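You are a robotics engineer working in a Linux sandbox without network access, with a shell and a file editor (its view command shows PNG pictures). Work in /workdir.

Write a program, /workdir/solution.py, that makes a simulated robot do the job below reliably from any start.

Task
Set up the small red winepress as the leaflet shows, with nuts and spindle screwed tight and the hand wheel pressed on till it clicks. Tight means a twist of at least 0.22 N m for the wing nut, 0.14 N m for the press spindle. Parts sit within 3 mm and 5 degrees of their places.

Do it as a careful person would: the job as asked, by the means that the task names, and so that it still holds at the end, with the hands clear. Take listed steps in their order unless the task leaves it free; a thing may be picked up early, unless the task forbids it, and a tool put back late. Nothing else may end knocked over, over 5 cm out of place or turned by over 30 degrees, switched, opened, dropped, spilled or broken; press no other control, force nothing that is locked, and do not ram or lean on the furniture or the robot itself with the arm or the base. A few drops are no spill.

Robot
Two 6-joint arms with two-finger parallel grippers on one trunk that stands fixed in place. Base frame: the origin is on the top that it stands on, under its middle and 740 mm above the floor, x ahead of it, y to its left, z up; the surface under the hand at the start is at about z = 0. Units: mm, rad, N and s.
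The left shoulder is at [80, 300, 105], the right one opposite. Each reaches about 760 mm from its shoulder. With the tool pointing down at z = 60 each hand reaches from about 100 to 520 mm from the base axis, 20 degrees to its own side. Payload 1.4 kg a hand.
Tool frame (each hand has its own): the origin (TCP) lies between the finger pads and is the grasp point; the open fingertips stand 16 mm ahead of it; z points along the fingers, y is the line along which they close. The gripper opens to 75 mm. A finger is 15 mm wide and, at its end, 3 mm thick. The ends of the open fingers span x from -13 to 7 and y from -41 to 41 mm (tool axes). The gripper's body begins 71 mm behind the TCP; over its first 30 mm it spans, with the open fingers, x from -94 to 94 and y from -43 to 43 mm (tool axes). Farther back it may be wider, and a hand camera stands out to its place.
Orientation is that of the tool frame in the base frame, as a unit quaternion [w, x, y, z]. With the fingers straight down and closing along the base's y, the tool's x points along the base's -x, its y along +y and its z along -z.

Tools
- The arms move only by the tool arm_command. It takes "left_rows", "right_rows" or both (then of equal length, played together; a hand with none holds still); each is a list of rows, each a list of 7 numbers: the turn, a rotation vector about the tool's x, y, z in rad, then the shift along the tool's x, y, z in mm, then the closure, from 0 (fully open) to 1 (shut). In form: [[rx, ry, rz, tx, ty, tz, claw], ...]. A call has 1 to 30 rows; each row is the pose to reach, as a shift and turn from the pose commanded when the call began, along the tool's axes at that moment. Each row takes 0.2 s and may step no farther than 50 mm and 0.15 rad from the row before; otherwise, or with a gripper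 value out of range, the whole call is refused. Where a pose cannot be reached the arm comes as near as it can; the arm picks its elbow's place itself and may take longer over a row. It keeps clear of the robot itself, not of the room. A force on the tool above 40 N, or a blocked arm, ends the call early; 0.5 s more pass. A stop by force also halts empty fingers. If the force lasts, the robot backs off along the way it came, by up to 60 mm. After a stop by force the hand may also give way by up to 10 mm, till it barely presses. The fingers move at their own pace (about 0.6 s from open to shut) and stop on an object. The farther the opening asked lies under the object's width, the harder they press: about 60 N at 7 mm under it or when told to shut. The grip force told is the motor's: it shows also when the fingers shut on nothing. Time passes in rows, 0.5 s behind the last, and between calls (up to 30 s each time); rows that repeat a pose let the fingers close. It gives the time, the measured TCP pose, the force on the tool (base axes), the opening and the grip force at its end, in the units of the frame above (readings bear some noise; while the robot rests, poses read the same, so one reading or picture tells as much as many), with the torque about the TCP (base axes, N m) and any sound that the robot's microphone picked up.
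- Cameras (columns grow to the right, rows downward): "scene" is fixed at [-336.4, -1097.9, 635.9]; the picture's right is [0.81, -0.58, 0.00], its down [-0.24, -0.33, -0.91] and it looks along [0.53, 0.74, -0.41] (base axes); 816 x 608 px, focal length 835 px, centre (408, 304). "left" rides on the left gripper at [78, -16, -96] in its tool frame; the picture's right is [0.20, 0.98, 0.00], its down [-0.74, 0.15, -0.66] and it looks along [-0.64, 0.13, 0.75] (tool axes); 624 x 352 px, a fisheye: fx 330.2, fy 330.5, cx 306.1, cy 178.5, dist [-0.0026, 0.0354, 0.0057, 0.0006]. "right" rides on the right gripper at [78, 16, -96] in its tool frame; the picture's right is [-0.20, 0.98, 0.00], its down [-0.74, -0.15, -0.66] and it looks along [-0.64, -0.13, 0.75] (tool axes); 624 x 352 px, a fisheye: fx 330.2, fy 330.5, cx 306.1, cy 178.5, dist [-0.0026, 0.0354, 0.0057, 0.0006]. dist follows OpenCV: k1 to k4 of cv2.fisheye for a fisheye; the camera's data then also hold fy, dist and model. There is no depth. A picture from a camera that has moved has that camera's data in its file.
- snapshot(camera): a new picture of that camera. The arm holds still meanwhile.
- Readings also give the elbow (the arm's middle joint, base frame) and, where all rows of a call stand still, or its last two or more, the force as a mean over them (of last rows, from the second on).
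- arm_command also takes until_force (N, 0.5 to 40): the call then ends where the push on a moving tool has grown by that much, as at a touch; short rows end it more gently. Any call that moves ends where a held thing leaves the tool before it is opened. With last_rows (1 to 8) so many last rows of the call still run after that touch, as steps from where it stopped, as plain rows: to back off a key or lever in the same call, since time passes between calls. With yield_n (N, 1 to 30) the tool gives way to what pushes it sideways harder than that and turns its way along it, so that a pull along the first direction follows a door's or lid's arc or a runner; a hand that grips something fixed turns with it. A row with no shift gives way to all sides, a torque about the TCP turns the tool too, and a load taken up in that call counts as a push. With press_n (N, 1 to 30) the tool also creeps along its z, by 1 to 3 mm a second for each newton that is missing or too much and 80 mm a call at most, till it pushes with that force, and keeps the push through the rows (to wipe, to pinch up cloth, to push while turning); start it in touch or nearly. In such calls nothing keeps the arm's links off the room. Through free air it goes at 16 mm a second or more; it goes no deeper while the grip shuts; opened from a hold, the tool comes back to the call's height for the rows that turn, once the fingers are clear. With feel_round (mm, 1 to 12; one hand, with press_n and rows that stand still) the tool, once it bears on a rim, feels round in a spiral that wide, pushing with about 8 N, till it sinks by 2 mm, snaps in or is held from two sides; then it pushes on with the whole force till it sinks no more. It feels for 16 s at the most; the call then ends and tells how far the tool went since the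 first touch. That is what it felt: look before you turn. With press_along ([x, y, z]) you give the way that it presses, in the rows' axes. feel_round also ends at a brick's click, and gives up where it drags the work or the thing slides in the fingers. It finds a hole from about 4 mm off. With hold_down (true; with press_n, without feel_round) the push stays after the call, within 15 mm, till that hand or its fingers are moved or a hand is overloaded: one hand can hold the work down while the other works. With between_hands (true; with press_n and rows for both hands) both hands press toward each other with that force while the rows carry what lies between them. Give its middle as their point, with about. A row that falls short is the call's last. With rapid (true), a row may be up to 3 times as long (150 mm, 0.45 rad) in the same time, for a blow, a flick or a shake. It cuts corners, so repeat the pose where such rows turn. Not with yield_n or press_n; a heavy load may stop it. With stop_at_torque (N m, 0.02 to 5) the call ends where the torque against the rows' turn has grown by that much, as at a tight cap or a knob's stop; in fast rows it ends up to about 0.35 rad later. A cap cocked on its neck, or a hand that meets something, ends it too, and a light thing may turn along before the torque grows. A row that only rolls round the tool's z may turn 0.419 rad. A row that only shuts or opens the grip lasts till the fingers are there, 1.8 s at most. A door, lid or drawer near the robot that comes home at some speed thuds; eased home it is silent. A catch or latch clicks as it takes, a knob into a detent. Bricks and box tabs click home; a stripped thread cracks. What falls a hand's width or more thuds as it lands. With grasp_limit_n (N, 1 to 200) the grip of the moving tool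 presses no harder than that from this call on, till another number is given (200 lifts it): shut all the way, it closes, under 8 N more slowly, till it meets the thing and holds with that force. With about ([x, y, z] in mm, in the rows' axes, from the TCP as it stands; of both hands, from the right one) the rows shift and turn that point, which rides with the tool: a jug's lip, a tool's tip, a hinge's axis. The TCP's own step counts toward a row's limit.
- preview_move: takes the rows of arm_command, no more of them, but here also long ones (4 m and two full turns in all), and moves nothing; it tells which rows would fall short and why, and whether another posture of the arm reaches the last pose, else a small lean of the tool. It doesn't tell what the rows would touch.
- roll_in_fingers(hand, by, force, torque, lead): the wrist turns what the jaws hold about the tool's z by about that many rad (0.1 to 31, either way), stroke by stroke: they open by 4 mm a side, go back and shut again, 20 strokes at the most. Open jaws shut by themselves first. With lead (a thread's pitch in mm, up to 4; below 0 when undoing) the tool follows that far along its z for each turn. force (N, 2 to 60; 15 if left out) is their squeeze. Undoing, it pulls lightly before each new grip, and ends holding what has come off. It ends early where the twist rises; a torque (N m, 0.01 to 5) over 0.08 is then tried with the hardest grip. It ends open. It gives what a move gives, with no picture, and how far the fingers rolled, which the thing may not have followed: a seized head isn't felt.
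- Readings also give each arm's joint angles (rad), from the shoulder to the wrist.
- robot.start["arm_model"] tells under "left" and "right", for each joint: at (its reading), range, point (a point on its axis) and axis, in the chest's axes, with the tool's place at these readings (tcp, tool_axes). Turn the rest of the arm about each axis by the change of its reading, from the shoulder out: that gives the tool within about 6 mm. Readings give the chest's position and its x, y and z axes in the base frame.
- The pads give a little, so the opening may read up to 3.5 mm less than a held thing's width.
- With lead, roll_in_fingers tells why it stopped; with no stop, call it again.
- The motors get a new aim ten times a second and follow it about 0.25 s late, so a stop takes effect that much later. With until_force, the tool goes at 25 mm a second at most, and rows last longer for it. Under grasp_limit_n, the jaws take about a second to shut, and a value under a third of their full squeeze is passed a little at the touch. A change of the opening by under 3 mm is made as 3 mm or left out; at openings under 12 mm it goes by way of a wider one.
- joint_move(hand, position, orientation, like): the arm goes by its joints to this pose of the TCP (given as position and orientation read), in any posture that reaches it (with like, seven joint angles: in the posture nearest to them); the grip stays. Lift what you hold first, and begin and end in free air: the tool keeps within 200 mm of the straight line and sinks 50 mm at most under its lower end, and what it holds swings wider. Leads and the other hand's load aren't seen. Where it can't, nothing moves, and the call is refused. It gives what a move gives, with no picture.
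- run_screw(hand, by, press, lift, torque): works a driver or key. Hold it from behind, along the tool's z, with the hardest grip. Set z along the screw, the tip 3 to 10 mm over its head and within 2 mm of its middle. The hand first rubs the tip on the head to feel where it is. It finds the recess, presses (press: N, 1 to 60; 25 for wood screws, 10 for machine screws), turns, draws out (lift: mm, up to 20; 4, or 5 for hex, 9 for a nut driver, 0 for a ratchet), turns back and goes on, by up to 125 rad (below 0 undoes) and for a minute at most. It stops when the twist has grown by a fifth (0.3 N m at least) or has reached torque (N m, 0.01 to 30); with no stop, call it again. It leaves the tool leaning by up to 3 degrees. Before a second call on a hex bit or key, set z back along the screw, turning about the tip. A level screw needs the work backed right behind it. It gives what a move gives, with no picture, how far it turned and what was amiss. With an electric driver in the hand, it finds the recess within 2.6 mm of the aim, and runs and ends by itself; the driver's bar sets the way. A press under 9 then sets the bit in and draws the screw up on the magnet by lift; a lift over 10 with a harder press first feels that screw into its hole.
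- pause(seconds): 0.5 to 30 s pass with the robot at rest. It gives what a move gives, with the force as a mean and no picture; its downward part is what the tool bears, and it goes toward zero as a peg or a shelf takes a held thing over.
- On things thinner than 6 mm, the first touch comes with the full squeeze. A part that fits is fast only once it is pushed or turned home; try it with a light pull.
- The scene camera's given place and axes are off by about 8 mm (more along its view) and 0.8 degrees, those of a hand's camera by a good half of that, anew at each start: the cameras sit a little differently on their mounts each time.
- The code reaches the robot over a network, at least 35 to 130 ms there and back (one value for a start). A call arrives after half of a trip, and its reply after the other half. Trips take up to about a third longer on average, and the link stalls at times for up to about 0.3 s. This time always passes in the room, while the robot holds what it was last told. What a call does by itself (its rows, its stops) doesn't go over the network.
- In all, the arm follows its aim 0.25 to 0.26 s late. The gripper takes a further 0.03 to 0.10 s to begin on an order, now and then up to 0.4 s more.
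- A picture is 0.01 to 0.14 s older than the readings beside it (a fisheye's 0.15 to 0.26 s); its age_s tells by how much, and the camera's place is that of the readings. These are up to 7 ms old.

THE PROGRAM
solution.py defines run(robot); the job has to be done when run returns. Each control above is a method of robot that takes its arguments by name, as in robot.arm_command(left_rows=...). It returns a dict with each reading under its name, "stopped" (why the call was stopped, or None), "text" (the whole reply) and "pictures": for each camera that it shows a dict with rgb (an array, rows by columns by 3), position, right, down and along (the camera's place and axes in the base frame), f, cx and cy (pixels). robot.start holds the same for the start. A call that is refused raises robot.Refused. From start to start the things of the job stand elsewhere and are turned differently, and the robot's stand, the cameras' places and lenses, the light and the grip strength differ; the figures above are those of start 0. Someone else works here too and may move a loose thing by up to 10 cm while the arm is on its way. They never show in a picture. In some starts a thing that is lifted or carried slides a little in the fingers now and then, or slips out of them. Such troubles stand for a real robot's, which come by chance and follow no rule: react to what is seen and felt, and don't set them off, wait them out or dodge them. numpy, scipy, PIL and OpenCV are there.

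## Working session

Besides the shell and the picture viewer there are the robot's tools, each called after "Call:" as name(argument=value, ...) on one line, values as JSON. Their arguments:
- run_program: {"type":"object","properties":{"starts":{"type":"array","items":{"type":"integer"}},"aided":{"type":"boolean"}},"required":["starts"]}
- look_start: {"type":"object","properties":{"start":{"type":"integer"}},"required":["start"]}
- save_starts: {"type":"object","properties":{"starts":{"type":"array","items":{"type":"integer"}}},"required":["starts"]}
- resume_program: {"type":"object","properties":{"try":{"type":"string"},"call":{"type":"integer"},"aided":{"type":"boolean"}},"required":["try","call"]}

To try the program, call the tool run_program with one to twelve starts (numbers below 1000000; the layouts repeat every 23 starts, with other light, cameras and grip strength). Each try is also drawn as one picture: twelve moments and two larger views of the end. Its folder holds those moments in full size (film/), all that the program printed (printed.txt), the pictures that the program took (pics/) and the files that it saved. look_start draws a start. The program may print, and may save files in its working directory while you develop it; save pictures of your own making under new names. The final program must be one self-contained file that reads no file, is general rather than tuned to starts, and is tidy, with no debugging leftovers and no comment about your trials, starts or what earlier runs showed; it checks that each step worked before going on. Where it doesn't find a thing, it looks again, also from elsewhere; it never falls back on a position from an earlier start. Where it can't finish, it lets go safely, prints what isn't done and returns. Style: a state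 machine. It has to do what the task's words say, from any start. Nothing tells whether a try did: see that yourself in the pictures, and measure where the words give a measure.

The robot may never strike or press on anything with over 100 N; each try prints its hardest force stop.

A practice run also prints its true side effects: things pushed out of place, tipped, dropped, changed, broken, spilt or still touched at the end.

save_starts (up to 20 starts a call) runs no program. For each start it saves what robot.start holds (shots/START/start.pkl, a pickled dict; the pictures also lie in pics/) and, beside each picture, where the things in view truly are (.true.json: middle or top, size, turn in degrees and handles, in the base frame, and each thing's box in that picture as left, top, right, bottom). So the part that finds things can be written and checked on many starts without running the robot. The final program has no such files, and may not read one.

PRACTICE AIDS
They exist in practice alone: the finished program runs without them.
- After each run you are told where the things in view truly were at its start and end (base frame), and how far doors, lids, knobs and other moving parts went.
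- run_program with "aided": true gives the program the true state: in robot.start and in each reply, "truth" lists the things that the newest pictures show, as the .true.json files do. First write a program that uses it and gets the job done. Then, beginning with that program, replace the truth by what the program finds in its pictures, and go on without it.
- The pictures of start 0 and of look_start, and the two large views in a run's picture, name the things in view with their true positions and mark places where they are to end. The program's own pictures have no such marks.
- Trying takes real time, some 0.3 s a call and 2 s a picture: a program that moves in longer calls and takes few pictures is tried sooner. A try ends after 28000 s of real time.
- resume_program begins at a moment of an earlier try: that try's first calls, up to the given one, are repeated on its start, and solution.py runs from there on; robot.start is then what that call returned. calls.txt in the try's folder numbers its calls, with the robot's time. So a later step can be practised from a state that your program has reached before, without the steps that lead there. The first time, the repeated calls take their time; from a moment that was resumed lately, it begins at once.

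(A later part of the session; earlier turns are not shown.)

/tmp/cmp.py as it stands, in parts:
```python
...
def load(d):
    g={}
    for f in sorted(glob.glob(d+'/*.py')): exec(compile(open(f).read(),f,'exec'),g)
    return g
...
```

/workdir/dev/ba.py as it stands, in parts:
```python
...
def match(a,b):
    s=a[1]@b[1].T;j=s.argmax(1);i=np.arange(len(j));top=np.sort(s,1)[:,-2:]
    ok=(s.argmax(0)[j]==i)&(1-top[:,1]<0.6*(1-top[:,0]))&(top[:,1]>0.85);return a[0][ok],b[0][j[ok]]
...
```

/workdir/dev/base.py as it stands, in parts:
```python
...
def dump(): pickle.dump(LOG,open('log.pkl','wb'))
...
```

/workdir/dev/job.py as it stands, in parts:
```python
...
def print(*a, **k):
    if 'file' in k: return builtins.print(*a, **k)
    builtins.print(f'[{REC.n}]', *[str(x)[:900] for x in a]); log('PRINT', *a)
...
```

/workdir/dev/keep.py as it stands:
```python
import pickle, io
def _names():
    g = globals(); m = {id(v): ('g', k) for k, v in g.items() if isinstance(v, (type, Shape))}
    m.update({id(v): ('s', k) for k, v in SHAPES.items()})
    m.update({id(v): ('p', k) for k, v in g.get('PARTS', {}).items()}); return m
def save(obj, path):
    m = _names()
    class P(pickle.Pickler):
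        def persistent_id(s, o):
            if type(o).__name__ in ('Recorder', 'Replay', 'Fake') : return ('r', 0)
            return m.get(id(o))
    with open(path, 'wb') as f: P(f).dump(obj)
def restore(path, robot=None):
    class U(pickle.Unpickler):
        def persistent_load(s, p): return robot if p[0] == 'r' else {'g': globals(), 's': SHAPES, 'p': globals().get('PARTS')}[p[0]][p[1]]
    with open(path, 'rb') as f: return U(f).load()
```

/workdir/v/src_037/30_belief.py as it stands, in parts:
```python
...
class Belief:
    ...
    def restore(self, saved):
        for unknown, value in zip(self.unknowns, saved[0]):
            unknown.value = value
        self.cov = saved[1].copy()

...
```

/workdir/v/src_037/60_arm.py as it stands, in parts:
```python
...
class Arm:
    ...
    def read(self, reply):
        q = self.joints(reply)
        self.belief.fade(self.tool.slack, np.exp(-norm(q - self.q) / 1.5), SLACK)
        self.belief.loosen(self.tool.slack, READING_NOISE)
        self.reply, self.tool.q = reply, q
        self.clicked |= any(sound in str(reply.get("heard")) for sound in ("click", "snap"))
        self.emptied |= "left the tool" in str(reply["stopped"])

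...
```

View /tmp/ends_040.png

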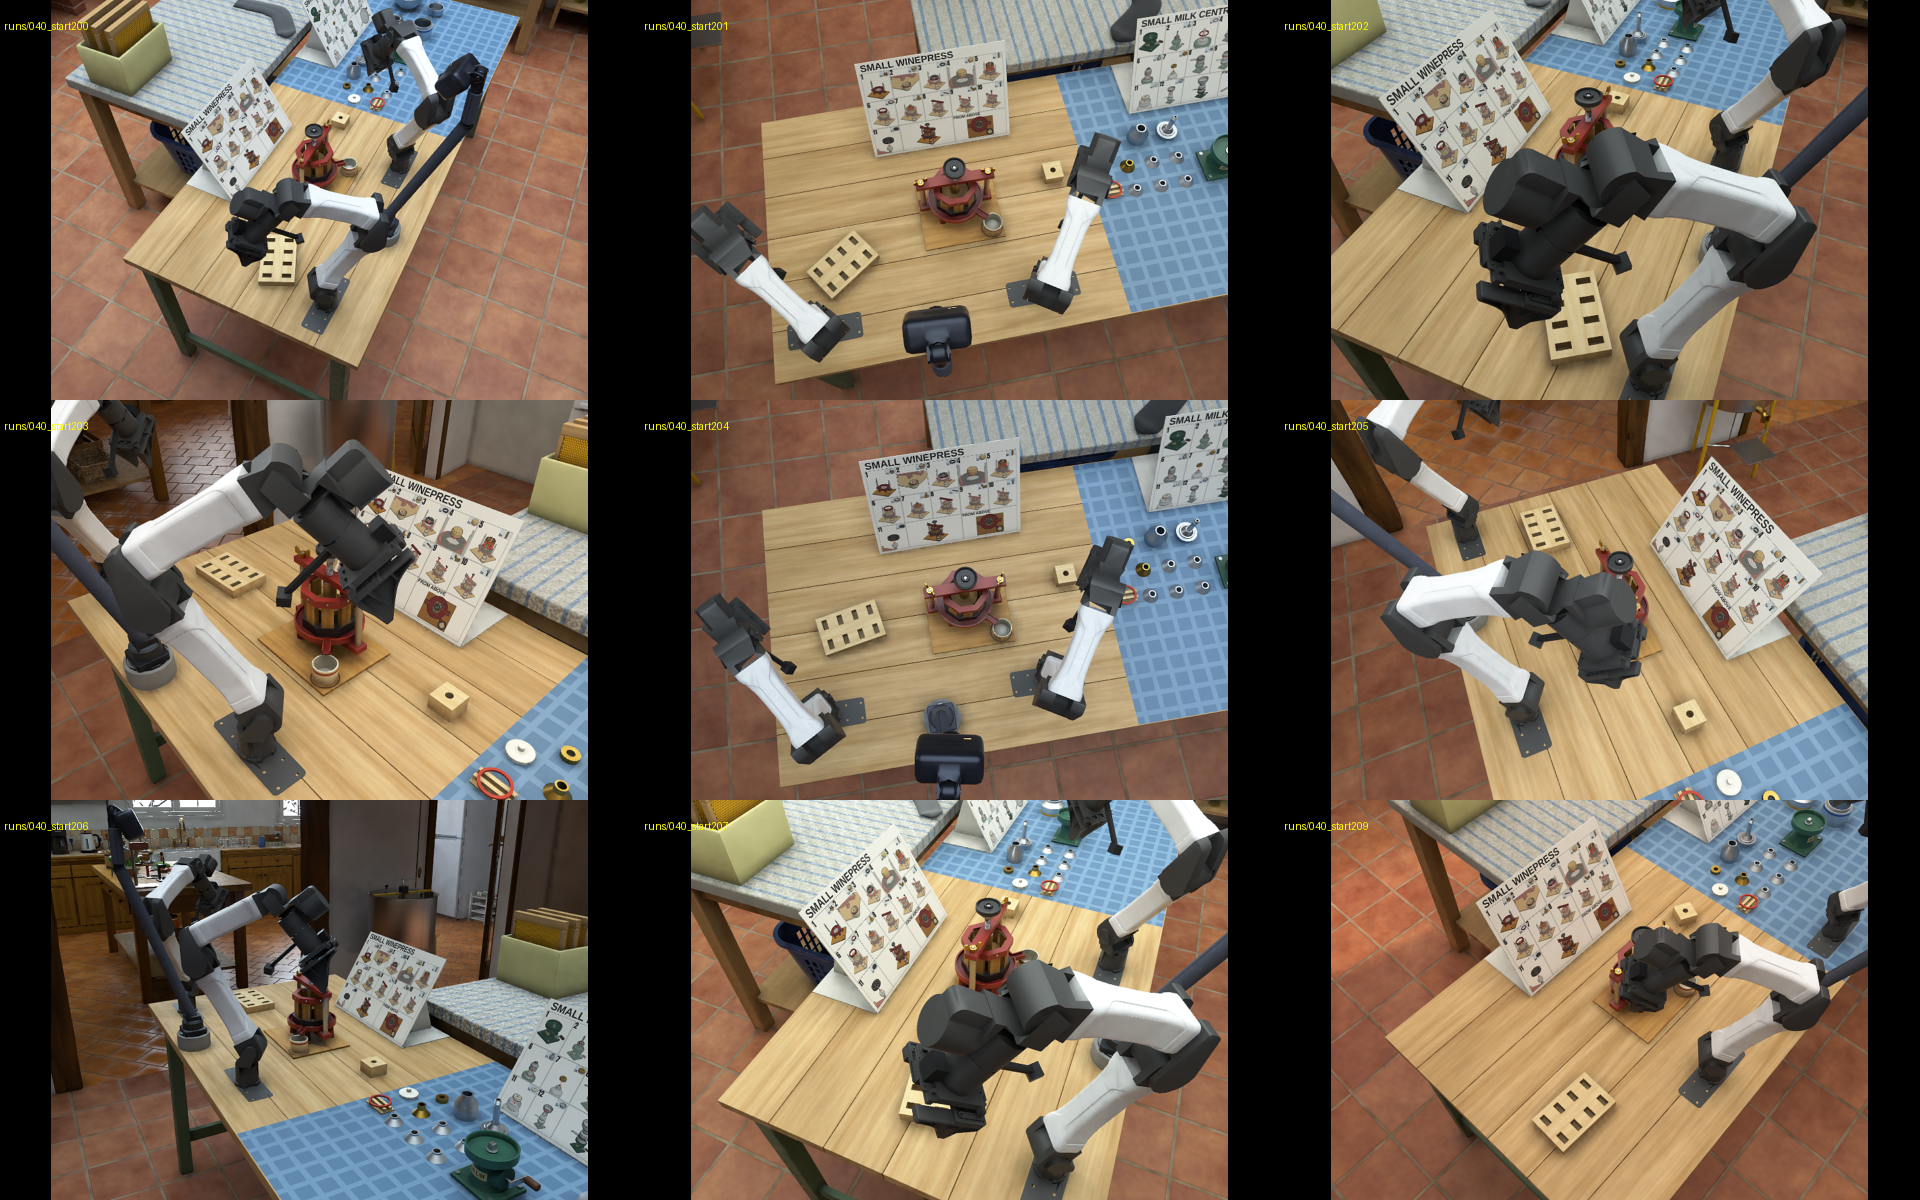

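```bash
cd /workdir; python3 - <<'EOF'
import glob,re,numpy as np
AX={}
for ls,a in (((0,7,8,10,12,17,18,22),(353,-110)),((1,2,13,14,15),(353,240)),((3,4,9,16,20),(303,-110)),((5,6,11,19,21),(353,-160))):
    for l in ls: AX[l]=np.array(a)
for f in sorted(glob.glob('runs/0[123]*_start*/dev.txt')):
    s=int(f.split('start')[1].split('/')[0]); L=open(f).read().split('\n'); kind=None; out=[]
    for l in L:
        m=re.match(r'\[(\d+)\] ([A-Z_]+) (\w+) t',l)
        if m: kind=m[3]
        m=re.match(r'\[(\d+)\]   sits \(([-\d.]+) ([-\d.]+) .*\(\[([-\d.]+), ([-\d.]+), ([-\d.]+)\]',l)
        if m and kind=='beaker':
            t=np.array([float(m[4]),float(m[5])])-(AX[s%23]-90)
            if np.abs(t).max()<8: out.append(f'@{m[1]} est ({m[2]},{m[3]}) true ({t[0]:.0f},{t[1]:.0f})')
    if out: print(f.split('/')[1],' ; '.join(out[:3]))
EOF
grep -n "BEAKER_SPOT\|SPOT_TOP" src/20_shapes.py | cut -c1-170; grep -n "def make_beaker" -A8 src/20_shapes.py; grep -n '"beaker"' src/20_shapes.py | cut -c1-200
```

```text
015_start0 @79 est (0.9,0.5) true (1,1)
015_start2 @78 est (-0.7,1.3) true (0,0)
015_start21 @68 est (-0.5,0.7) true (0,1)
015_start6 @67 est (-0.7,-0.1) true (1,1)
018_start0 @77 est (-1.4,0.1) true (-1,0)
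018_start1 @76 est (-0.3,0.3) true (0,0)
018_start13 @75 est (0.5,0.0) true (0,-1)
018_start21 @72 est (0.6,-0.1) true (1,0)
018_start3 @98 est (0.5,0.4) true (1,0)
018_start5 @70 est (1.1,1.8) true (1,1)
018_start7 @67 est (0.9,0.5) true (2,1)
018_start9 @76 est (0.7,-0.8) true (1,-1)
019_start10 @71 est (0.2,1.0) true (-1,2)
019_start11 @67 est (0.3,1.5) true (0,1)
019_start12 @66 est (-0.9,-0.6) true (0,0)
019_start14 @71 est (0.1,1.2) true (1,2)
019_start2 @70 est (-0.3,0.7) true (0,1)
019_start4 @68 est (-0.1,-0.1) true (0,1)
019_start6 @90 est (-1.4,-0.3) true (-1,0)
019_start8 @66 est (0.0,0.3) true (1,1)
021_start10 @67 est (-1.2,0.6) true (0,2)
021_start12 @70 est (-0.6,-1.0) true (0,0)
021_start15 @71 est (-0.1,0.2) true (1,1)
021_start16 @79 est (-0.6,0.3) true (0,0)
021_start17 @70 est (0.5,0.5) true (1,1)
021_start2 @75 est (0.0,0.6) true (0,-1)
021_start4 @73 est (-1.1,-0.1) true (-1,0)
021_start5 @94 est (-0.9,0.2) true (-1,0)
021_start8 @91 est (-0.4,1.2) true (1,2)
022_start10 @98 est (0.5,-1.6) true (0,-2)
022_start11 @66 est (1.1,0.5) true (1,1)
022_start14 @71 est (-0.4,0.1) true (0,1)
022_start18 @78 est (-0.4,-1.3) true (0,0)
022_start19 @68 est (0.4,0.2) true (1,0)
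022_start20 @67 est (0.8,0.8) true (1,1)
022_start22 @70 est (-0.3,0.4) true (1,1)
022_start5 @78 est (0.5,-0.1) true (1,0)
022_start6 @81 est (-0.1,-0.4) true (0,0)
025_start105 @75 est (0.6,-0.7) true (1,-1)
025_start106 @119 est (-0.3,0.3) true (0,0)
025_start113 @142 est (1.0,0.4) true (0,0)
026_start116 @157 est (0.6,-0.2) true (1,0)
026_start119 @227 est (-0.2,-0.9) true (-1,-1)
026_start122 @181 est (-1.0,0.7) true (0,1)
026_start124 @141 est (0.3,1.0) true (1,2)
027_start125 @73 est (1.6,2.0) true (1,3) ; @98 est (-1.1,1.5) true (-1,3)
027_start126 @89 est (-0.5,-1.0) true (0,-1)
027_start131 @67 est (1.1,0.7) true (1,2)
027_start132 @70 est (-1.3,-0.6) true (-1,1)
027_start133 @69 est (-0.3,0.4) true (0,1)
027_start135 @78 est (-0.8,0.4) true (-1,0)
027_start137 @75 est (-0.7,0.6) true (0,1)
027_start140 @68 est (0.1,0.7) true (0,0)
027_start143 @78 est (-0.6,0.3) true (0,1)
027_start144 @108 est (1.5,0.5) true (3,2)
037_start160 @73 est (0.8,-0.5) true (2,0)
037_start162 @83 est (-0.7,-1.0) true (-1,-1)
037_start164 @73 est (1.4,-0.3) true (1,0)
116:BEAKER_SPOT, SPOT_TOP = (-90.0, -90.0), 7.0
134:        press.mark(polygon(radius, BOARD_TOP, 32, BEAKER_SPOT))
138:def make_beaker():
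139-    beaker = Shape().lathe([(20.8, 0), (26, 8.2), (27.1, 40), (23.8, 40), (22, 4)], 32, unseen=(4,))
140-    return beaker.stripe(polygon(26.8, 30, 32)).stripe(polygon(27, 35.8, 32)).tube(0, 26.5, 0, 40)
141-
142-
143-def make_ring():
144-    ring = Shape().lathe([(56.6, 0), (56.6, RING_HEIGHT), (38, RING_HEIGHT), (38, 0)], 8, closed=True)
145-    for k in range(8):
146-        ring.mark(rectangle(6.3, 13.3, RING_HEIGHT, (SLOT_RADIUS, 0)), turn(2, k * np.pi / 4))
208:    "beaker": make_beaker(),
```

```bash
cd /workdir; python3 - <<'EOF'
import glob,cv2,numpy as np
rows=[]
for s in (203,206,209,207):
    p=sorted(glob.glob(f'runs/040_start{s}/pics/*.png'),key=lambda x:int(x.split('/')[-1].split('_')[0]))
    print(s,[x.split('/')[-1] for x in p[-4:]])
    ims=[cv2.imread(x) for x in p[-3:]]
    for im,x in zip(ims,p[-3:]): cv2.putText(im,f"{s} {x.split('/')[-1]}",(5,18),0,.6,(0,255,255),2)
    rows.append(np.hstack(ims))
cv2.imwrite('/tmp/a.png',np.vstack(rows))
EOF
```

```text
203 ['1080_right.png', '1090_right.png', '1091_right.png', '1093_right.png']
206 ['1147_right.png', '1158_right.png', '1159_right.png', '1161_right.png']
209 ['1222_left.png', '1233_left.png', '1234_left.png', '1238_left.png']
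207 ['1069_right.png', '1070_right.png', '1072_right.png', '1074_right.png']
```

View /tmp/a.png

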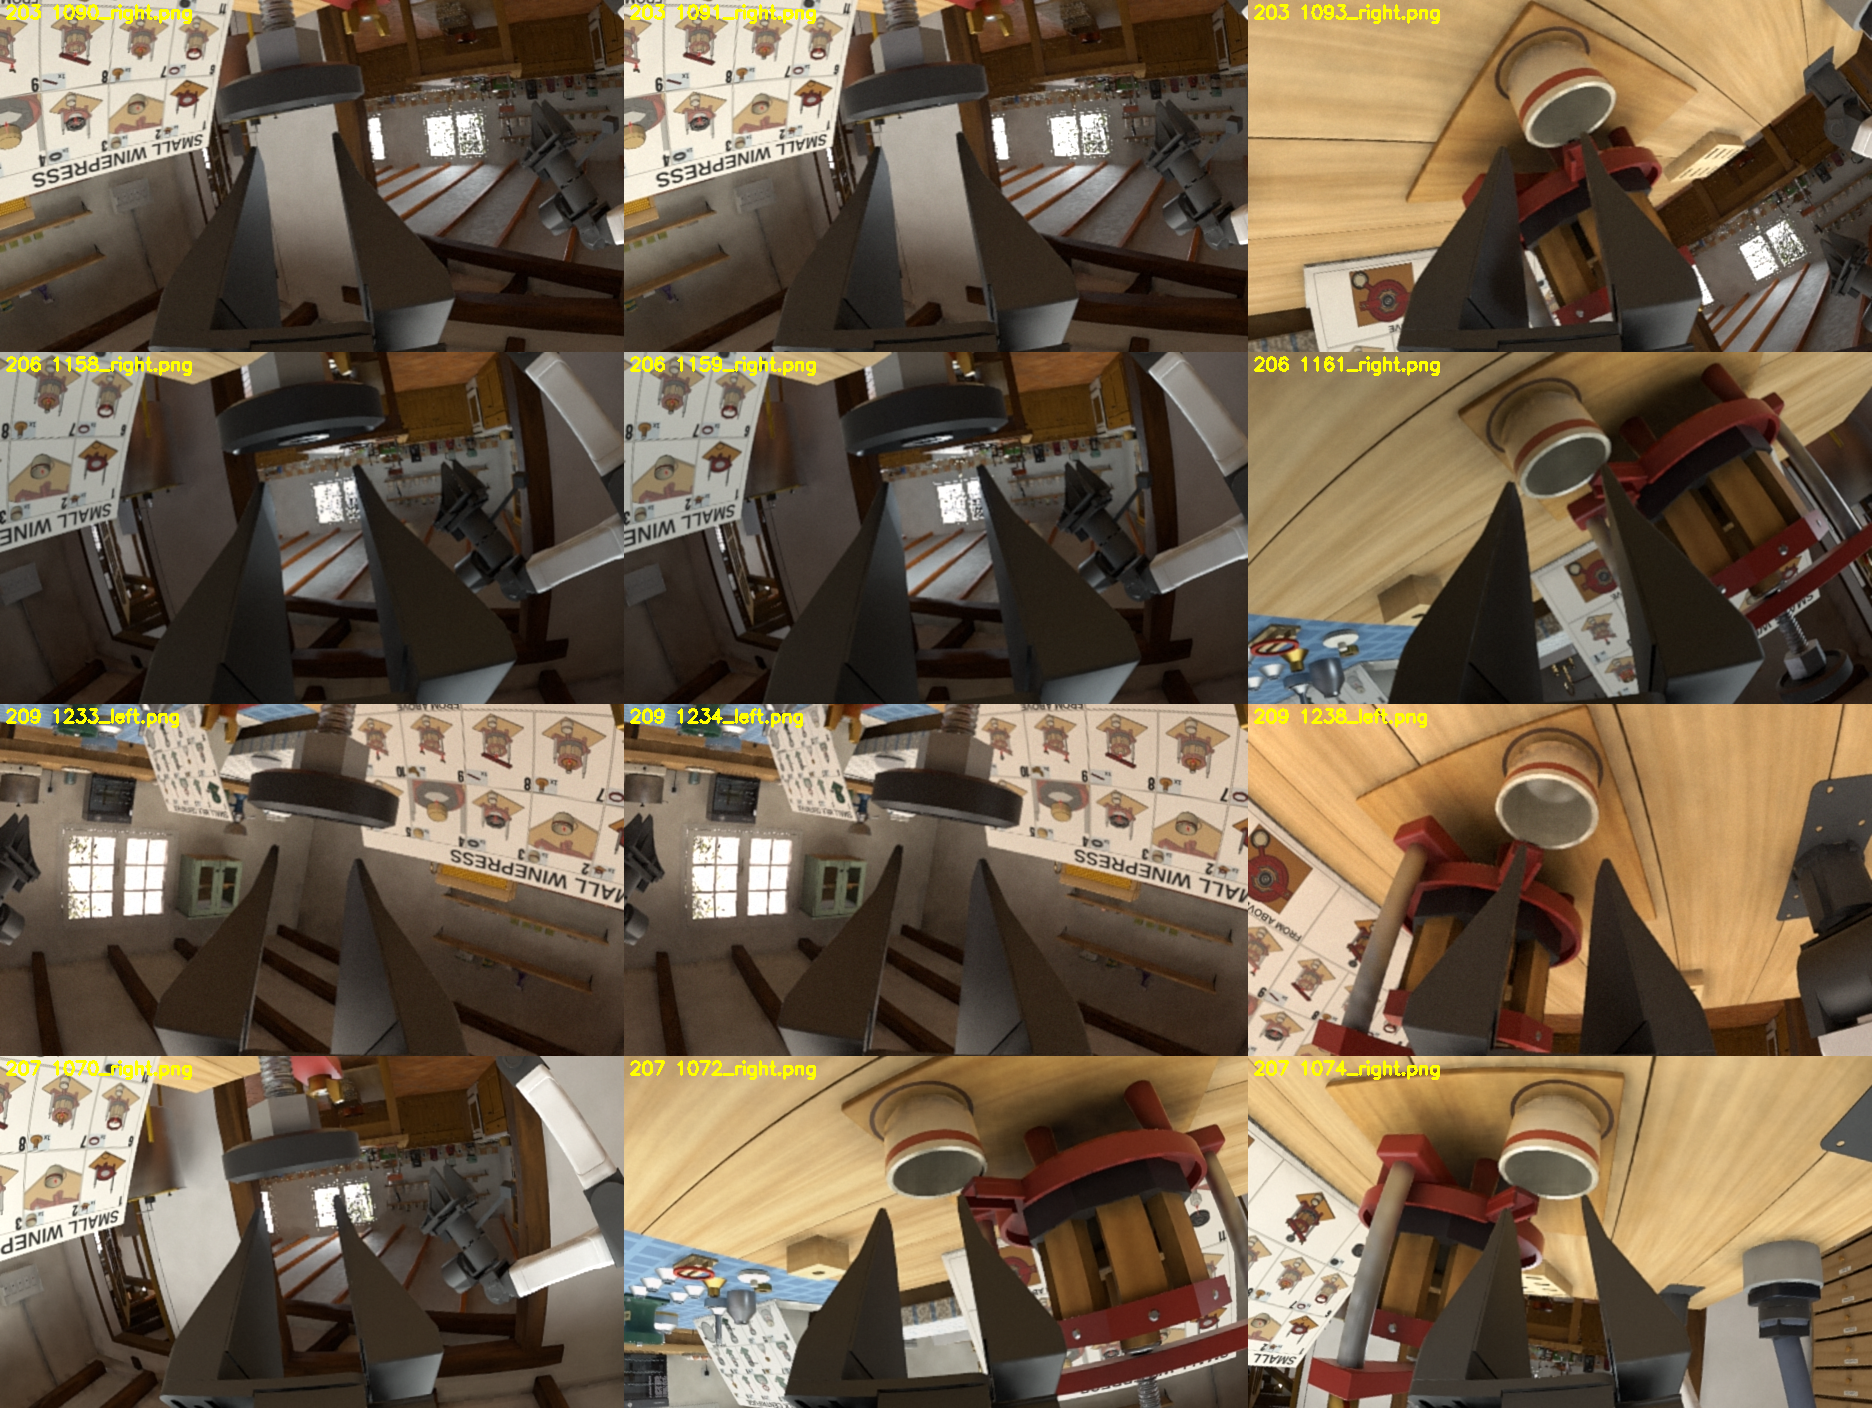

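```bash
cd /workdir; export OMP_NUM_THREADS=1 OPENBLAS_NUM_THREADS=1; pkill -f "seq 1 400"; sed -n 128,160p src/30_belief.py; sed -n 60,94p src/78_parts.py; cat > dev/st.py <<'EOF'
exec(open('/workdir/dev/load.py').read())
import re,os
AX={}
for ls,a in (((0,7,8,10,12,17,18,22),(353,-110)),((1,2,13,14,15),(353,240)),((3,4,9,16,20),(303,-110)),((5,6,11,19,21),(353,-160))):
    for l in ls: AX[l]=np.array(a)
def cases(kind):
    for f in sorted(glob.glob('/workdir/runs/0[123]*_start*/dev.txt')):
        run=f.split('/')[3]; s=int(run.split('start')[1]); k=None
        for l in open(f):
            m=re.match(r'\[(\d+)\] ([A-Z_]+) (\w+) t',l)
            if m: k=m[3]
            m=re.match(r'\[(\d+)\]   sits \(([-\d.]+) ([-\d.]+) .*\(\[([-\d.]+), ([-\d.]+), ([-\d.]+)\]',l)
            if m and k==kind and os.path.exists(f'/workdir/runs/{run}/ck/{int(m[1]):04d}.pkl'):
                t=np.array([float(m[4]),float(m[5])])-(AX[s%23]-90*(kind=='beaker'))
                if np.abs(t).max()<8: yield run,int(m[1]),t
out=[]
for run,n,t in cases(sys.argv[1]):
    try: job=restore(f'/workdir/runs/{run}/ck/{n:04d}.pkl')[0]
    except Exception as e: print(run,'no load',str(e)[:50]); continue
    f=open(f'/workdir/runs/{run}/log.pkl','rb')
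    for i in range(n+1): name,k,r=pickle.load(f)
    if name!='snapshot': continue
    data=r['pictures'][k['camera']]; data['rgb']=cv2.imdecode(data['rgb'],1)
    out.append((run,n,t,k['camera'],data))
pickle.dump(out,open(f'/tmp/st_{sys.argv[1]}.pkl','wb')); print(len(out))
EOF
python3 dev/st.py beaker | tail -3 & python3 dev/st.py parcel | tail -3; wait; python3 dev/st.py plunger | tail -3
```

```text
class Thing(Frame):
    """A part, lying on the table, seated on another part or held by a tool."""

    def __init__(self, belief, kind):
        super().__init__(belief, None, belief.add(np.eye(4), np.zeros(6)))
        self.kind, self.shape = kind, SHAPES[kind]
        self.found = self.seated = False
        self.missed_at, self.ruled_out = [], []

    @property
    def known(self):
        return self.found and getattr(self.parent, "known", True)

    @property
    def root(self):
        """The thing at the bottom of the pile that this one is in."""
        return self.parent.root if isinstance(self.parent, Thing) else self

    @property
    def middle(self):
        return apply(self.pose, self.shape.middle)

    def errors(self, spread, frame):
        """Errors along and about a frame's axes (else the world's, through the middle) in the thing's own."""
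        return adjoint(inv(self.pose) @ (shift(*self.middle) if frame is None else frame)) * spread

    def put(self, pose, spread, parent=None, frame=None):
        self.parent, self.found = parent, True
        self.local.value = inv(parent.pose) @ pose if parent else pose
        self.belief.reset(self.local, self.local.value, self.errors(spread, frame))

    def loosen(self, spread, frame=None):
        self.belief.loosen(self.local, self.errors(spread, frame))
    of the `turns`. `entry` leads through free air to just above the seat or its rim. `catch` finds the way past that
    rim, to below the height `caught`, with aims `stride` apart. `home` leads on to below the height `deep`, where the
    part is let go; if it then settles toward the arm, it is aimed farther by `overshoot`. The tool pitches by up to
    `pitch` degrees at the seat. The `spare` pinches serve only to move the part on the table, where it may be let go
    `askew` to topple by itself. Once in, the part can shift by about `play` mm and lean by about `lean` rad; it has to
    be seen within `near` mm of its seat.
    """

    def __init__(self, base, seats, twins, pinches, weight, entry, home, catch=(), caught=2.2, deep=2.2, stride=0.0,
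                 turns=None, spare=(), askew=(), pitch=70, force=200, lift=16, play=0.4, lean=0.003, near=4.0,
                 overshoot=0.0):
        self.base, self.seats, self.weight, self.force, self.lift = base, seats, weight, force, lift
        self.play, self.near = np.array([play, play, 0.4, lean, lean, 0.03]), near
        self.caught, self.deep, self.stride, self.overshoot = caught, deep, stride, overshoot
        self.twins, self.turns, self.layings = twins, twins if turns is None else turns, np.array([*twins, *askew])
        self.entry, self.catch, self.home = (np.reshape(keys, (-1, 7)) for keys in (entry, catch, home))
        self.course = np.r_[self.entry, self.catch[-1:], self.home[-1:]]
        self.course[:, 2] = self.course[:, 2].clip(0)
        self.holds = [Hold(pinch, angle * DEG, pinch in pinches and abs(angle) <= pitch)
                      for pinch in (*pinches, *spare) for angle in span(175, 5)]


class Thread:
    """How a screwed part is turned: the pinches to take it by, and the twist at which it is surely tight.

    Each pinch holds for so many small `steps` under load.
    """

    def __init__(self, lead, twins, pinches, steps, opening, force, snug, tight):
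        self.lead, self.twins, self.pinches, self.opening, self.force = lead, twins, pinches, opening, force
        self.steps, self.snug, self.tight = steps, snug, tight


class Berth:
    """A seat, with the turn in which a part goes into it."""
58
57
40
```

```bash
cd /workdir && ls && cmp solution.py v/solution_040.py && echo same && ls dev && cat dev/st.py && cat dev/load.py
```

```text
__pycache__
build.sh
cases
dev
pics
runs
sheet.py
shots
solution.py
src
start0
v
same
aim.py
ap.py
b1.py
b2.py
b3.py
b4.py
b5.py
b6.py
b7.py
b8.py
ba.py
base.py
base0.py
bias.py
bias2.py
bk1.py
bk2.py
blk.py
calls.py
case.py
cfg.json
d1.py
d2.py
dbg.py
e1.py
e10.py
e2.py
e20.py
e21.py
e3.py
e4.py
e5.py
e6.py
e7.py
e8.py
e9.py
e_body.py
ed.py
edit1.py
edit2.py
edit3.py
edit4.py
edit5.py
ends.py
env.py
fake.py
final.py
fl1.py
fl2.py
fl3.py
fl4.py
holds.py
holds.sh
job.py
keep.py
kin.py
kin0.py
l1.py
l2.py
l3.py
lab.py
labload.py
lag.py
lib6.py
lined.py
load.py
m1.py
m2.py
mem.py
moved.py
moves.py
n1.py
ov.py
p1.py
pl.py
pl2.py
plain.py
plot.py
probe.py
rec.py
refine.py
repick.py
rp.py
shapes0.py
st.py
sum.py
sv.py
sw0.py
sw1.py
sw2.py
sw3.py
sw4.py
t1.pkl
t1.py
t10.py
t11.py
t12.py
t12b.py
t13.py
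t14.py
t15.py
t16.py
t17.py
t18.py
t19.py
t2.pkl
t2.py
t20.py
t21.py
t22.py
t23.py
t24.py
t25.py
t26.py
t27.py
t3.py
t4.py
t5.pkl
t5.py
t6.py
truths.py
u1.py
u10.py
u2.py
u3.py
u4.py
u5.py
u6.py
u7.py
u8.py
u9.py
vis.py
vr.py
vz.py
w1.py
w10.py
w11.py
w12.py
w13.py
w14.py
w2.py
w3.py
w4.py
w5.py
w6.py
w7.py
w8.py
w9.py
x1.py
x2.py
x3.py
x4.py
x5.py
x6.py
x7.py
x8.py
x9.py
y1.py
y2.py
y3.py
y4.py
y5.py
y6.py
z1.py
z10.py
z11.py
z12.py
z13.py
z14.py
z15.py
z16.py
z17.py
z18.py
z19.py
z3.py
z4.py
z5.py
z6.py
z7.py
z8.py
z9.py
exec(open('/workdir/dev/load.py').read())
import re,os
AX={}
for ls,a in (((0,7,8,10,12,17,18,22),(353,-110)),((1,2,13,14,15),(353,240)),((3,4,9,16,20),(303,-110)),((5,6,11,19,21),(353,-160))):
    for l in ls: AX[l]=np.array(a)
def cases(kind):
    for f in sorted(glob.glob('/workdir/runs/0[123]*_start*/dev.txt')):
        run=f.split('/')[3]; s=int(run.split('start')[1]); k=None
        for l in open(f):
            m=re.match(r'\[(\d+)\] ([A-Z_]+) (\w+) t',l)
            if m: k=m[3]
            m=re.match(r'\[(\d+)\]   sits \(([-\d.]+) ([-\d.]+) .*\(\[([-\d.]+), ([-\d.]+), ([-\d.]+)\]',l)
            if m and k==kind and os.path.exists(f'/workdir/runs/{run}/ck/{int(m[1]):04d}.pkl'):
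                t=np.array([float(m[4]),float(m[5])])-(AX[s%23]-90*(kind=='beaker'))
                if np.abs(t).max()<8: yield run,int(m[1]),t
out=[]
for run,n,t in cases(sys.argv[1]):
    try: job=restore(f'/workdir/runs/{run}/ck/{n:04d}.pkl')[0]
    except Exception as e: print(run,'no load',str(e)[:50]); continue
    f=open(f'/workdir/runs/{run}/log.pkl','rb')
    for i in range(n+1): name,k,r=pickle.load(f)
    if name!='snapshot': continue
    data=r['pictures'][k['camera']]; data['rgb']=cv2.imdecode(data['rgb'],1)
    out.append((run,n,t,k['camera'],data))
pickle.dump(out,open(f'/tmp/st_{sys.argv[1]}.pkl','wb')); print(len(out))
import glob, pickle, sys, time
for _f in sorted(glob.glob('/workdir/src/*.py')): exec(compile(open(_f).read(), _f, 'exec'))
np.set_printoptions(precision=2, suppress=True, linewidth=200)
def readlog(run):
    run = '/workdir/runs/' + run
    with open(run + '/log.pkl', 'rb') as f:
        while True:
            try: n, k, r = pickle.load(f)
            except Exception: return
            if isinstance(r, dict):
                for p in (r.get('pictures') or {}).values(): p['rgb'] = cv2.imdecode(p['rgb'], 1)
            yield n, k, r
def crop(im, cx, cy, w, h, z, lab='', gain=1.0):
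    M = np.float32([[z, 0, -(cx - w / 2) * z + (z - 1) / 2], [0, z, -(cy - h / 2) * z + (z - 1) / 2]])
    o = cv2.warpAffine(im, M, (int(w * z), int(h * z)), flags=cv2.INTER_CUBIC)
    if gain != 1: o = (255 * (o / 255.) ** (1 / gain)).astype(np.uint8)
    o = np.ascontiguousarray(o[..., ::-1]); cv2.putText(o, str(lab), (3, 16), 0, .55, (0, 255, 255), 2); return o
def grid(ims, cols, out='/workdir/v/a.png', scale=1):
    h = max(i.shape[0] for i in ims); w = max(i.shape[1] for i in ims); rows = -(-len(ims) // cols); S = np.zeros((rows * h, cols * w, 3), np.uint8)
    for k, i in enumerate(ims): r, c = divmod(k, cols); S[r * h:r * h + i.shape[0], c * w:c * w + i.shape[1]] = i
    cv2.imwrite(out, S if scale == 1 else cv2.resize(S, None, fx=scale, fy=scale, interpolation=cv2.INTER_AREA))
class Replay:
    class Refused(Exception): pass
    class End(BaseException): pass
    def __init__(s, run, stop=1e9):
        s.it = readlog(run); s.start = next(s.it)[2]; s.truth = {}; s.n = 0; s.stop = stop; s.note(s.start)
    def note(s, r):
        for t in r.get('truth') or []: s.truth[(t['name'].split()[-1], *t['centre'][:2])] = t
    def __getattr__(s, name):
        if name.startswith('__'): raise AttributeError(name)
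        def call(**k):
            s.n += 1
            n, k0, r = next(s.it, (None,) * 3)
            if n != name or s.n > s.stop: raise s.End(f'call {s.n}: {name} vs {n}')
            if isinstance(r, str): raise s.Refused(r)
            s.note(r); return r
        return call
def draw(pic, items, z=2, gain=1.2, box=None, lab=''):
    x0, y0, w, h = box or (0, 0, *pic.size); im = crop(pic.rgb, x0 + w / 2, y0 + h / 2, w, h, z, lab, gain)
    for i, (sh, T) in enumerate(items):
        P, *_ = outline(sh, T, 5 / z / 330); P = apply(T, P); P = P[pic.inside(pic.project(P))]
        for j, (o, U) in enumerate(items):
            if j != i: P = P[~hidden(P, apply(U, o.triangles))]
        for u, v in (pic.project(P) - [x0, y0] + .5) * z - .5: cv2.rectangle(im, (int(u), int(v)), (int(u) + 1, int(v) + (z > 2)), (0, 255, 0), -1)
    return im
def items(sc, pic):
    into = inv(pic.eye.pose); M = inv(pic.eye.local.value)
    return [(t.shape, into @ t.pose) for t in sc.things if t.known] + [(FINGERS[s], M @ shift(y=s * pic.opening / 2)) for s in (1, -1)]
exec(open('/workdir/dev/keep.py').read())

if hasattr(Scene,'leads'): Thing.ruled_out=[]; Arm.emptied=False; Picture.screens=[]; Picture.unblotted=1
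```

```bash
cd /workdir && wc -l src/* && cat src/90_job.py
```

```text
   171 src/10_geometry.py
   269 src/20_shapes.py
   160 src/30_belief.py
   267 src/40_vision.py
   408 src/50_search.py
   213 src/60_arm.py
   292 src/70_scene.py
   157 src/75_paths.py
   183 src/78_parts.py
   266 src/80_plans.py
   355 src/85_hands.py
   316 src/90_job.py
  3057 total
# ---------------------------------------------------------------------------
# The job, as a state machine
# ---------------------------------------------------------------------------

PATIENCE = 16
MOST_STROKES = 70
FASTENED = ("nut", "spindle", "wheel")


class State(enum.Enum):
    SURVEY = "survey"
    CHOOSE = "choose"
    SEARCH = "search"
    SWEEP = "sweep"
    VERIFY = "verify"
    NOT_FOUND = "not_found"
    DRAG = "drag"
    FETCH = "fetch"
    SET_DOWN = "set_down"
    INSERT = "insert"
    CHECK = "check"
    GRIP_THREAD = "grip_thread"
    RUN_DOWN = "run_down"
    TIGHTEN = "tighten"
    CLICK = "click"
    ADVANCE = "advance"
    REVIEW = "review"
    RECOVER = "recover"
    FINISH = "finish"
    DONE = "done"


class Job:
    """Each state is a method that does its work, checks it and returns the next state."""

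    def __init__(self, robot):
        self.scene = Scene(robot)
        self.hands = [Hand(self.scene, arm) for arm in self.scene.arms]
        self.planner = Planner(self.scene, self.hands)
        self.todo = {kind: list(part.seats) for kind, part in PARTS.items()}
        self.kind = self.seat = self.thing = self.plan = self.berth = self.screwing = self.lost = None
        self.hand, self.pictures, self.leads, self.swept, self.setbacks = self.hands[0], [], [], False, 0

    def run(self):
        state = State.SURVEY
        while state is not State.DONE:
            state = self.step(state)
        left = [kind for kind, seats in self.todo.items() if seats]
        print("Not done: " + ", ".join(left) + "." if left else "The winepress is set up.")

    def step(self, state):
        self.scene.searching = state in (State.SEARCH, State.SWEEP, State.VERIFY)
        try:
            return getattr(self, state.value)()
        except Trouble as trouble:
            print(f"{state.name}: {trouble}")
            return self.setback(State.RECOVER)

    def use(self, hand):
        """Makes a hand the working one, with the other out of its way."""
        self.hand = next(other for other in self.hands if other is not hand)
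        self.hand.park()
        self.hand = hand

    def forget_tries(self):
        for hand in self.hands:
            hand.tried, hand.viewed, hand.arm.clicked = [], [], False

    def setback(self, state):
        """Goes on to a state, unless the present step has had too many setbacks."""
        self.setbacks += 1
        return state if self.setbacks <= PATIENCE else State.FINISH if self.setbacks <= PATIENCE + 4 else State.DONE

    def miss(self):
        """The thing isn't where it was taken to be; a stave may have been moved with its rack."""
        thing = self.thing
        self.hand.withdraw()
        thing.missed_at.append(thing.middle)
        if thing.parent is self.scene.one("rack") and len(thing.missed_at) == 1:
            thing = thing.parent
            thing.missed_at.append(thing.middle)
        thing.found = False
        return self.setback(State.SEARCH)

    def survey(self):
        self.scene.take_stock()
        return State.CHOOSE if self.scene.press.known else self.setback(State.SURVEY)

    def choose(self):
        self.kind = next((kind for kind, seats in self.todo.items() if seats), None)
        if self.kind is None:
            return State.REVIEW
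        loose = [thing for thing in self.scene.all(self.kind) if not thing.seated]
        found = [thing for thing in loose if thing.known]
        parents = self.scene.one(PARTS[self.kind].base), None, self.scene.one("rack")
        misplaced, on_table, racked = ([thing for thing in found if thing.parent is parent] for parent in parents)
        self.thing, seats = (misplaced or found or loose)[0], self.todo[self.kind]
        if not found:
            return self.setback(State.SEARCH)
        if not misplaced:
            seats.insert(0, seats.pop(self.planner.hardest(self.thing, seats)))
        groups = [misplaced] if misplaced else [on_table, racked]
        plans = (self.planner.plan(group, seats[0]) for group in groups if group)
        self.seat, self.plan = seats[0], next(filter(None, plans), None)
        return State.FETCH if self.plan else self.setback(State.DRAG)

    def look_round(self, place, distance, count):
        """Pictures of a place from the nearer hand, and from the other if that gets too few."""
        pictures = []
        for hand in sorted(self.hands, key=lambda hand: norm(place - hand.arm.base)):
            if len(pictures) < 2:
                self.use(hand)
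                pictures += hand.look_round(place, distance, count)
        return pictures

    def search(self):
        """Looks round the place where the thing was last."""
        self.lost, self.swept = self.thing.parent if self.thing.found else self.thing, False
        self.leads = []
        for place in self.lost.missed_at[-1:]:
            self.pictures = self.look_round(place * [1, 1, 0], 290, 4)
            self.leads = self.scene.leads(self.lost, self.pictures, square(place, 220))[:2]
        return State.VERIFY

    def sweep(self):
        """Looks over the whole table."""
        self.use(self.hands[0])
        self.pictures = [picture for hand in self.hands for picture in hand.look_everywhere()]
        self.leads, self.swept = self.scene.leads(self.lost, self.pictures, AREA)[:4], True
        return State.VERIFY

    def verify(self):
        """Takes a close look at the likeliest place."""
        thing = self.lost
        if not self.leads:
            return State.NOT_FOUND if self.swept or thing.parent and len(thing.missed_at) < 3 else State.SWEEP
        place = self.leads.pop(0).middle
        pictures = self.look_round(place, 200, 3)
        pictures += [picture for picture in self.pictures
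                     if picture.shows(apply(inv(picture.eye.pose), place[None]), [])]
        found = self.scene.leads(thing, pictures[:5], square(place, max(50, thing.shape.radius + 20)))
        if not found or found[0].quality < (0.65 if thing.parent else 0.53 - 0.015 * self.setbacks):
            thing.ruled_out.append(place)
            return State.VERIFY
        self.scene.accept(thing, found[0])
        thing.seated = False
        return State.CHOOSE

    def not_found(self):
        """A thing that was on or in another is taken to be still there; any other is looked for again later."""
        thing = self.lost
        thing.found = thing.parent is not None
        self.setbacks += 0 if thing.found else 2
        return State.CHECK if thing.seated else State.CHOOSE

    def drag(self):
        """Moves a thing that no hand can take. One that can't be moved either is looked at again."""
        drag = self.planner.drag(self.thing)
        if drag:
            self.use(drag[0])
            self.hand.drag(self.thing, *drag[1:])
        elif self.berth and self.thing.parent is self.berth.base:
            self.thing.seated = True
            return State.CHECK
        return self.miss()

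    def fetch(self):
        plan = self.plan
        self.thing, self.berth = plan.thing, None
        self.use(plan.hand)
        pick = plan.thing, plan.twin, plan.hold
        if not (self.hand.approach(*pick) and self.hand.take(*pick)):
            return self.miss()
        return State.INSERT if plan.spot is None else State.SET_DOWN

    def set_down(self):
        """Lays the load on the table. What doesn't stand there may roll, and is looked for anew."""
        spot = self.planner.spot_for_load(self.hand) if self.plan.spot is None else self.plan.spot
        self.plan.spot = self.berth = None
        self.hand.set_down(spot)
        self.hand.withdraw()
        standing = spot[2, 2] > 0.9 and self.hand.inspect(self.thing, MOVED_ON_TABLE)
        return self.setback(State.CHOOSE) if standing else self.miss()

    def insert(self):
        self.berth = self.planner.berth_for_load(self.hand, self.seat)
        if self.berth is None:
            return State.SET_DOWN
        self.hand.insert(self.berth)
        self.hand.let_go(self.berth.base)
        self.thing.seated = True
        for stave in self.scene.all("stave") if self.kind == "hoop" else ():
            stave.loosen(PARTS["stave"].play, stave.pose)
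        return State.CHECK

    def sits_well(self):
        part = PARTS[self.kind]
        aside, above, lean = self.berth.offset(self.thing)
        highest = part.deep + 1 if self.kind in FASTENED else 3
        return aside < part.near + 0.25 * self.setbacks and above < highest and lean < 5 * DEG

    def seated_pose(self):
        return self.berth.on_axis(self.thing) if self.kind in FASTENED else self.berth.pose(key(0))

    def check(self):
        """Looks whether the part that was let go sits as it should."""
        thing, part = self.thing, PARTS[self.kind]
        self.hand.withdraw()
        if not self.hand.inspect(thing, 2 * LET_GO, self.seated_pose(), self.sits_well):
            return self.miss()
        if not self.sits_well():
            thing.seated = False
            aside, above, lean = self.berth.offset(thing)
            raise Trouble(f"the {self.kind} is {aside:.1f} mm beside its seat, {above:.1f} mm above it "
                          f"and leans by {lean / DEG:.0f} degrees")
        if part.stride:
            thing.put(self.seated_pose(), part.play, self.berth.base, self.seated_pose())
        if self.kind in THREADS and self.screwing is None:
            self.forget_tries()
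        self.screwing = None
        return State.GRIP_THREAD if self.kind in THREADS else State.CLICK if self.kind in FASTENED else State.ADVANCE

    def grip_thread(self):
        if self.screwing is None:
            self.screwing = Screwing(self.thing, *self.planner.window(self.thing))
            self.use(self.screwing.hand)
        if self.screwing.strokes > MOST_STROKES:
            self.screwing.let_go()
            return State.FINISH
        self.screwing.take_hold()
        return State.TIGHTEN if self.screwing.snug else State.RUN_DOWN

    def run_down(self):
        self.screwing.run_down()
        if self.screwing.snug:
            return State.TIGHTEN
        self.hand.arm.relax()
        return State.GRIP_THREAD

    def tighten(self):
        if not self.screwing.tighten():
            self.hand.arm.relax()
            return State.GRIP_THREAD
        self.screwing.let_go()
        self.hand.inspect(self.thing, 3 * ON_THREAD)
        return State.ADVANCE

    def click(self):
        hand, thumb = self.planner.thumb(self.thing)
        self.use(hand)
        hand.press(self.thing, thumb)
        hand.inspect(self.thing, 2 * LET_GO, self.berth.pose(key(0)))
        if not any(arm.clicked for arm in self.scene.arms) or self.berth.offset(self.thing)[1] > 2.2 + self.setbacks:
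            raise Trouble("the wheel hasn't clicked home")
        return State.ADVANCE

    def advance(self):
        self.todo[self.kind].pop(0)
        self.thing.missed_at, self.thing.ruled_out = [], []
        self.setbacks, self.thing, self.screwing = 0, None, None
        self.forget_tries()
        return State.CHOOSE

    def review(self):
        """The beaker is the one part that nothing holds in place, so it gets a last look."""
        self.kind, self.thing = "beaker", self.scene.one("beaker")
        self.berth = Berth(self.scene.press, PARTS["beaker"].seats[0], np.eye(4))
        self.use(min(self.hands, key=lambda hand: norm(self.thing.middle - hand.arm.base)))
        seen = self.hand.inspect(self.thing, 2 * LET_GO, self.berth.pose(key(0)), self.sits_well)
        if not seen or self.berth.offset(self.thing)[0] > 2.8:
            self.todo["beaker"] = [self.berth.seat]
            return State.CHECK
        return State.FINISH

    def recover(self):
        """Gets the working hand clear after a trouble, and goes back to the step that has to be redone."""
        if not self.scene.press.known:
            return State.SURVEY
        hand, arm, thing = self.hand, self.hand.arm, self.thing
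        if arm.held:
            part = PARTS[self.kind]
            aside, above, _ = self.berth.offset(thing) if self.berth else (np.inf, np.inf, 0)
            if hand.has_load() and aside < 5 and above < part.caught:
                thing.seated = True
            elif not hand.has_load():
                thing.seated = aside < 15 and above < part.entry[0, 2] + 10
            if thing.seated or not hand.has_load():
                hand.let_go(self.berth.base if thing.seated else None)
                if not thing.seated:
                    return self.miss()
        elif arm.claw == 1:
            arm.grip(arm.opening + 15)
        if self.berth:
            self.berth.base.loosen(5 * PLAY)
        hand.withdraw()
        arm.fix_aim()
        if arm.held:
            return State.INSERT if self.setbacks % 2 and hand.hold.fits(arm.opening) else State.SET_DOWN
        return State.CHECK if thing and thing.seated else State.CHOOSE

    def finish(self):
        """Lays down what is still held and takes the hands clear."""
        for self.hand in self.hands if self.scene.bench else ():
            arm = self.hand.arm
            arm.fix_aim()
            if arm.held and self.hand.has_load():
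                self.hand.set_down(self.planner.spot_for_load(self.hand))
            elif arm.claw == 1:
                arm.held = None
                arm.grip(arm.opening + 15)
            self.hand.park()
        return State.DONE


def run(robot):
    Job(robot).run()
```

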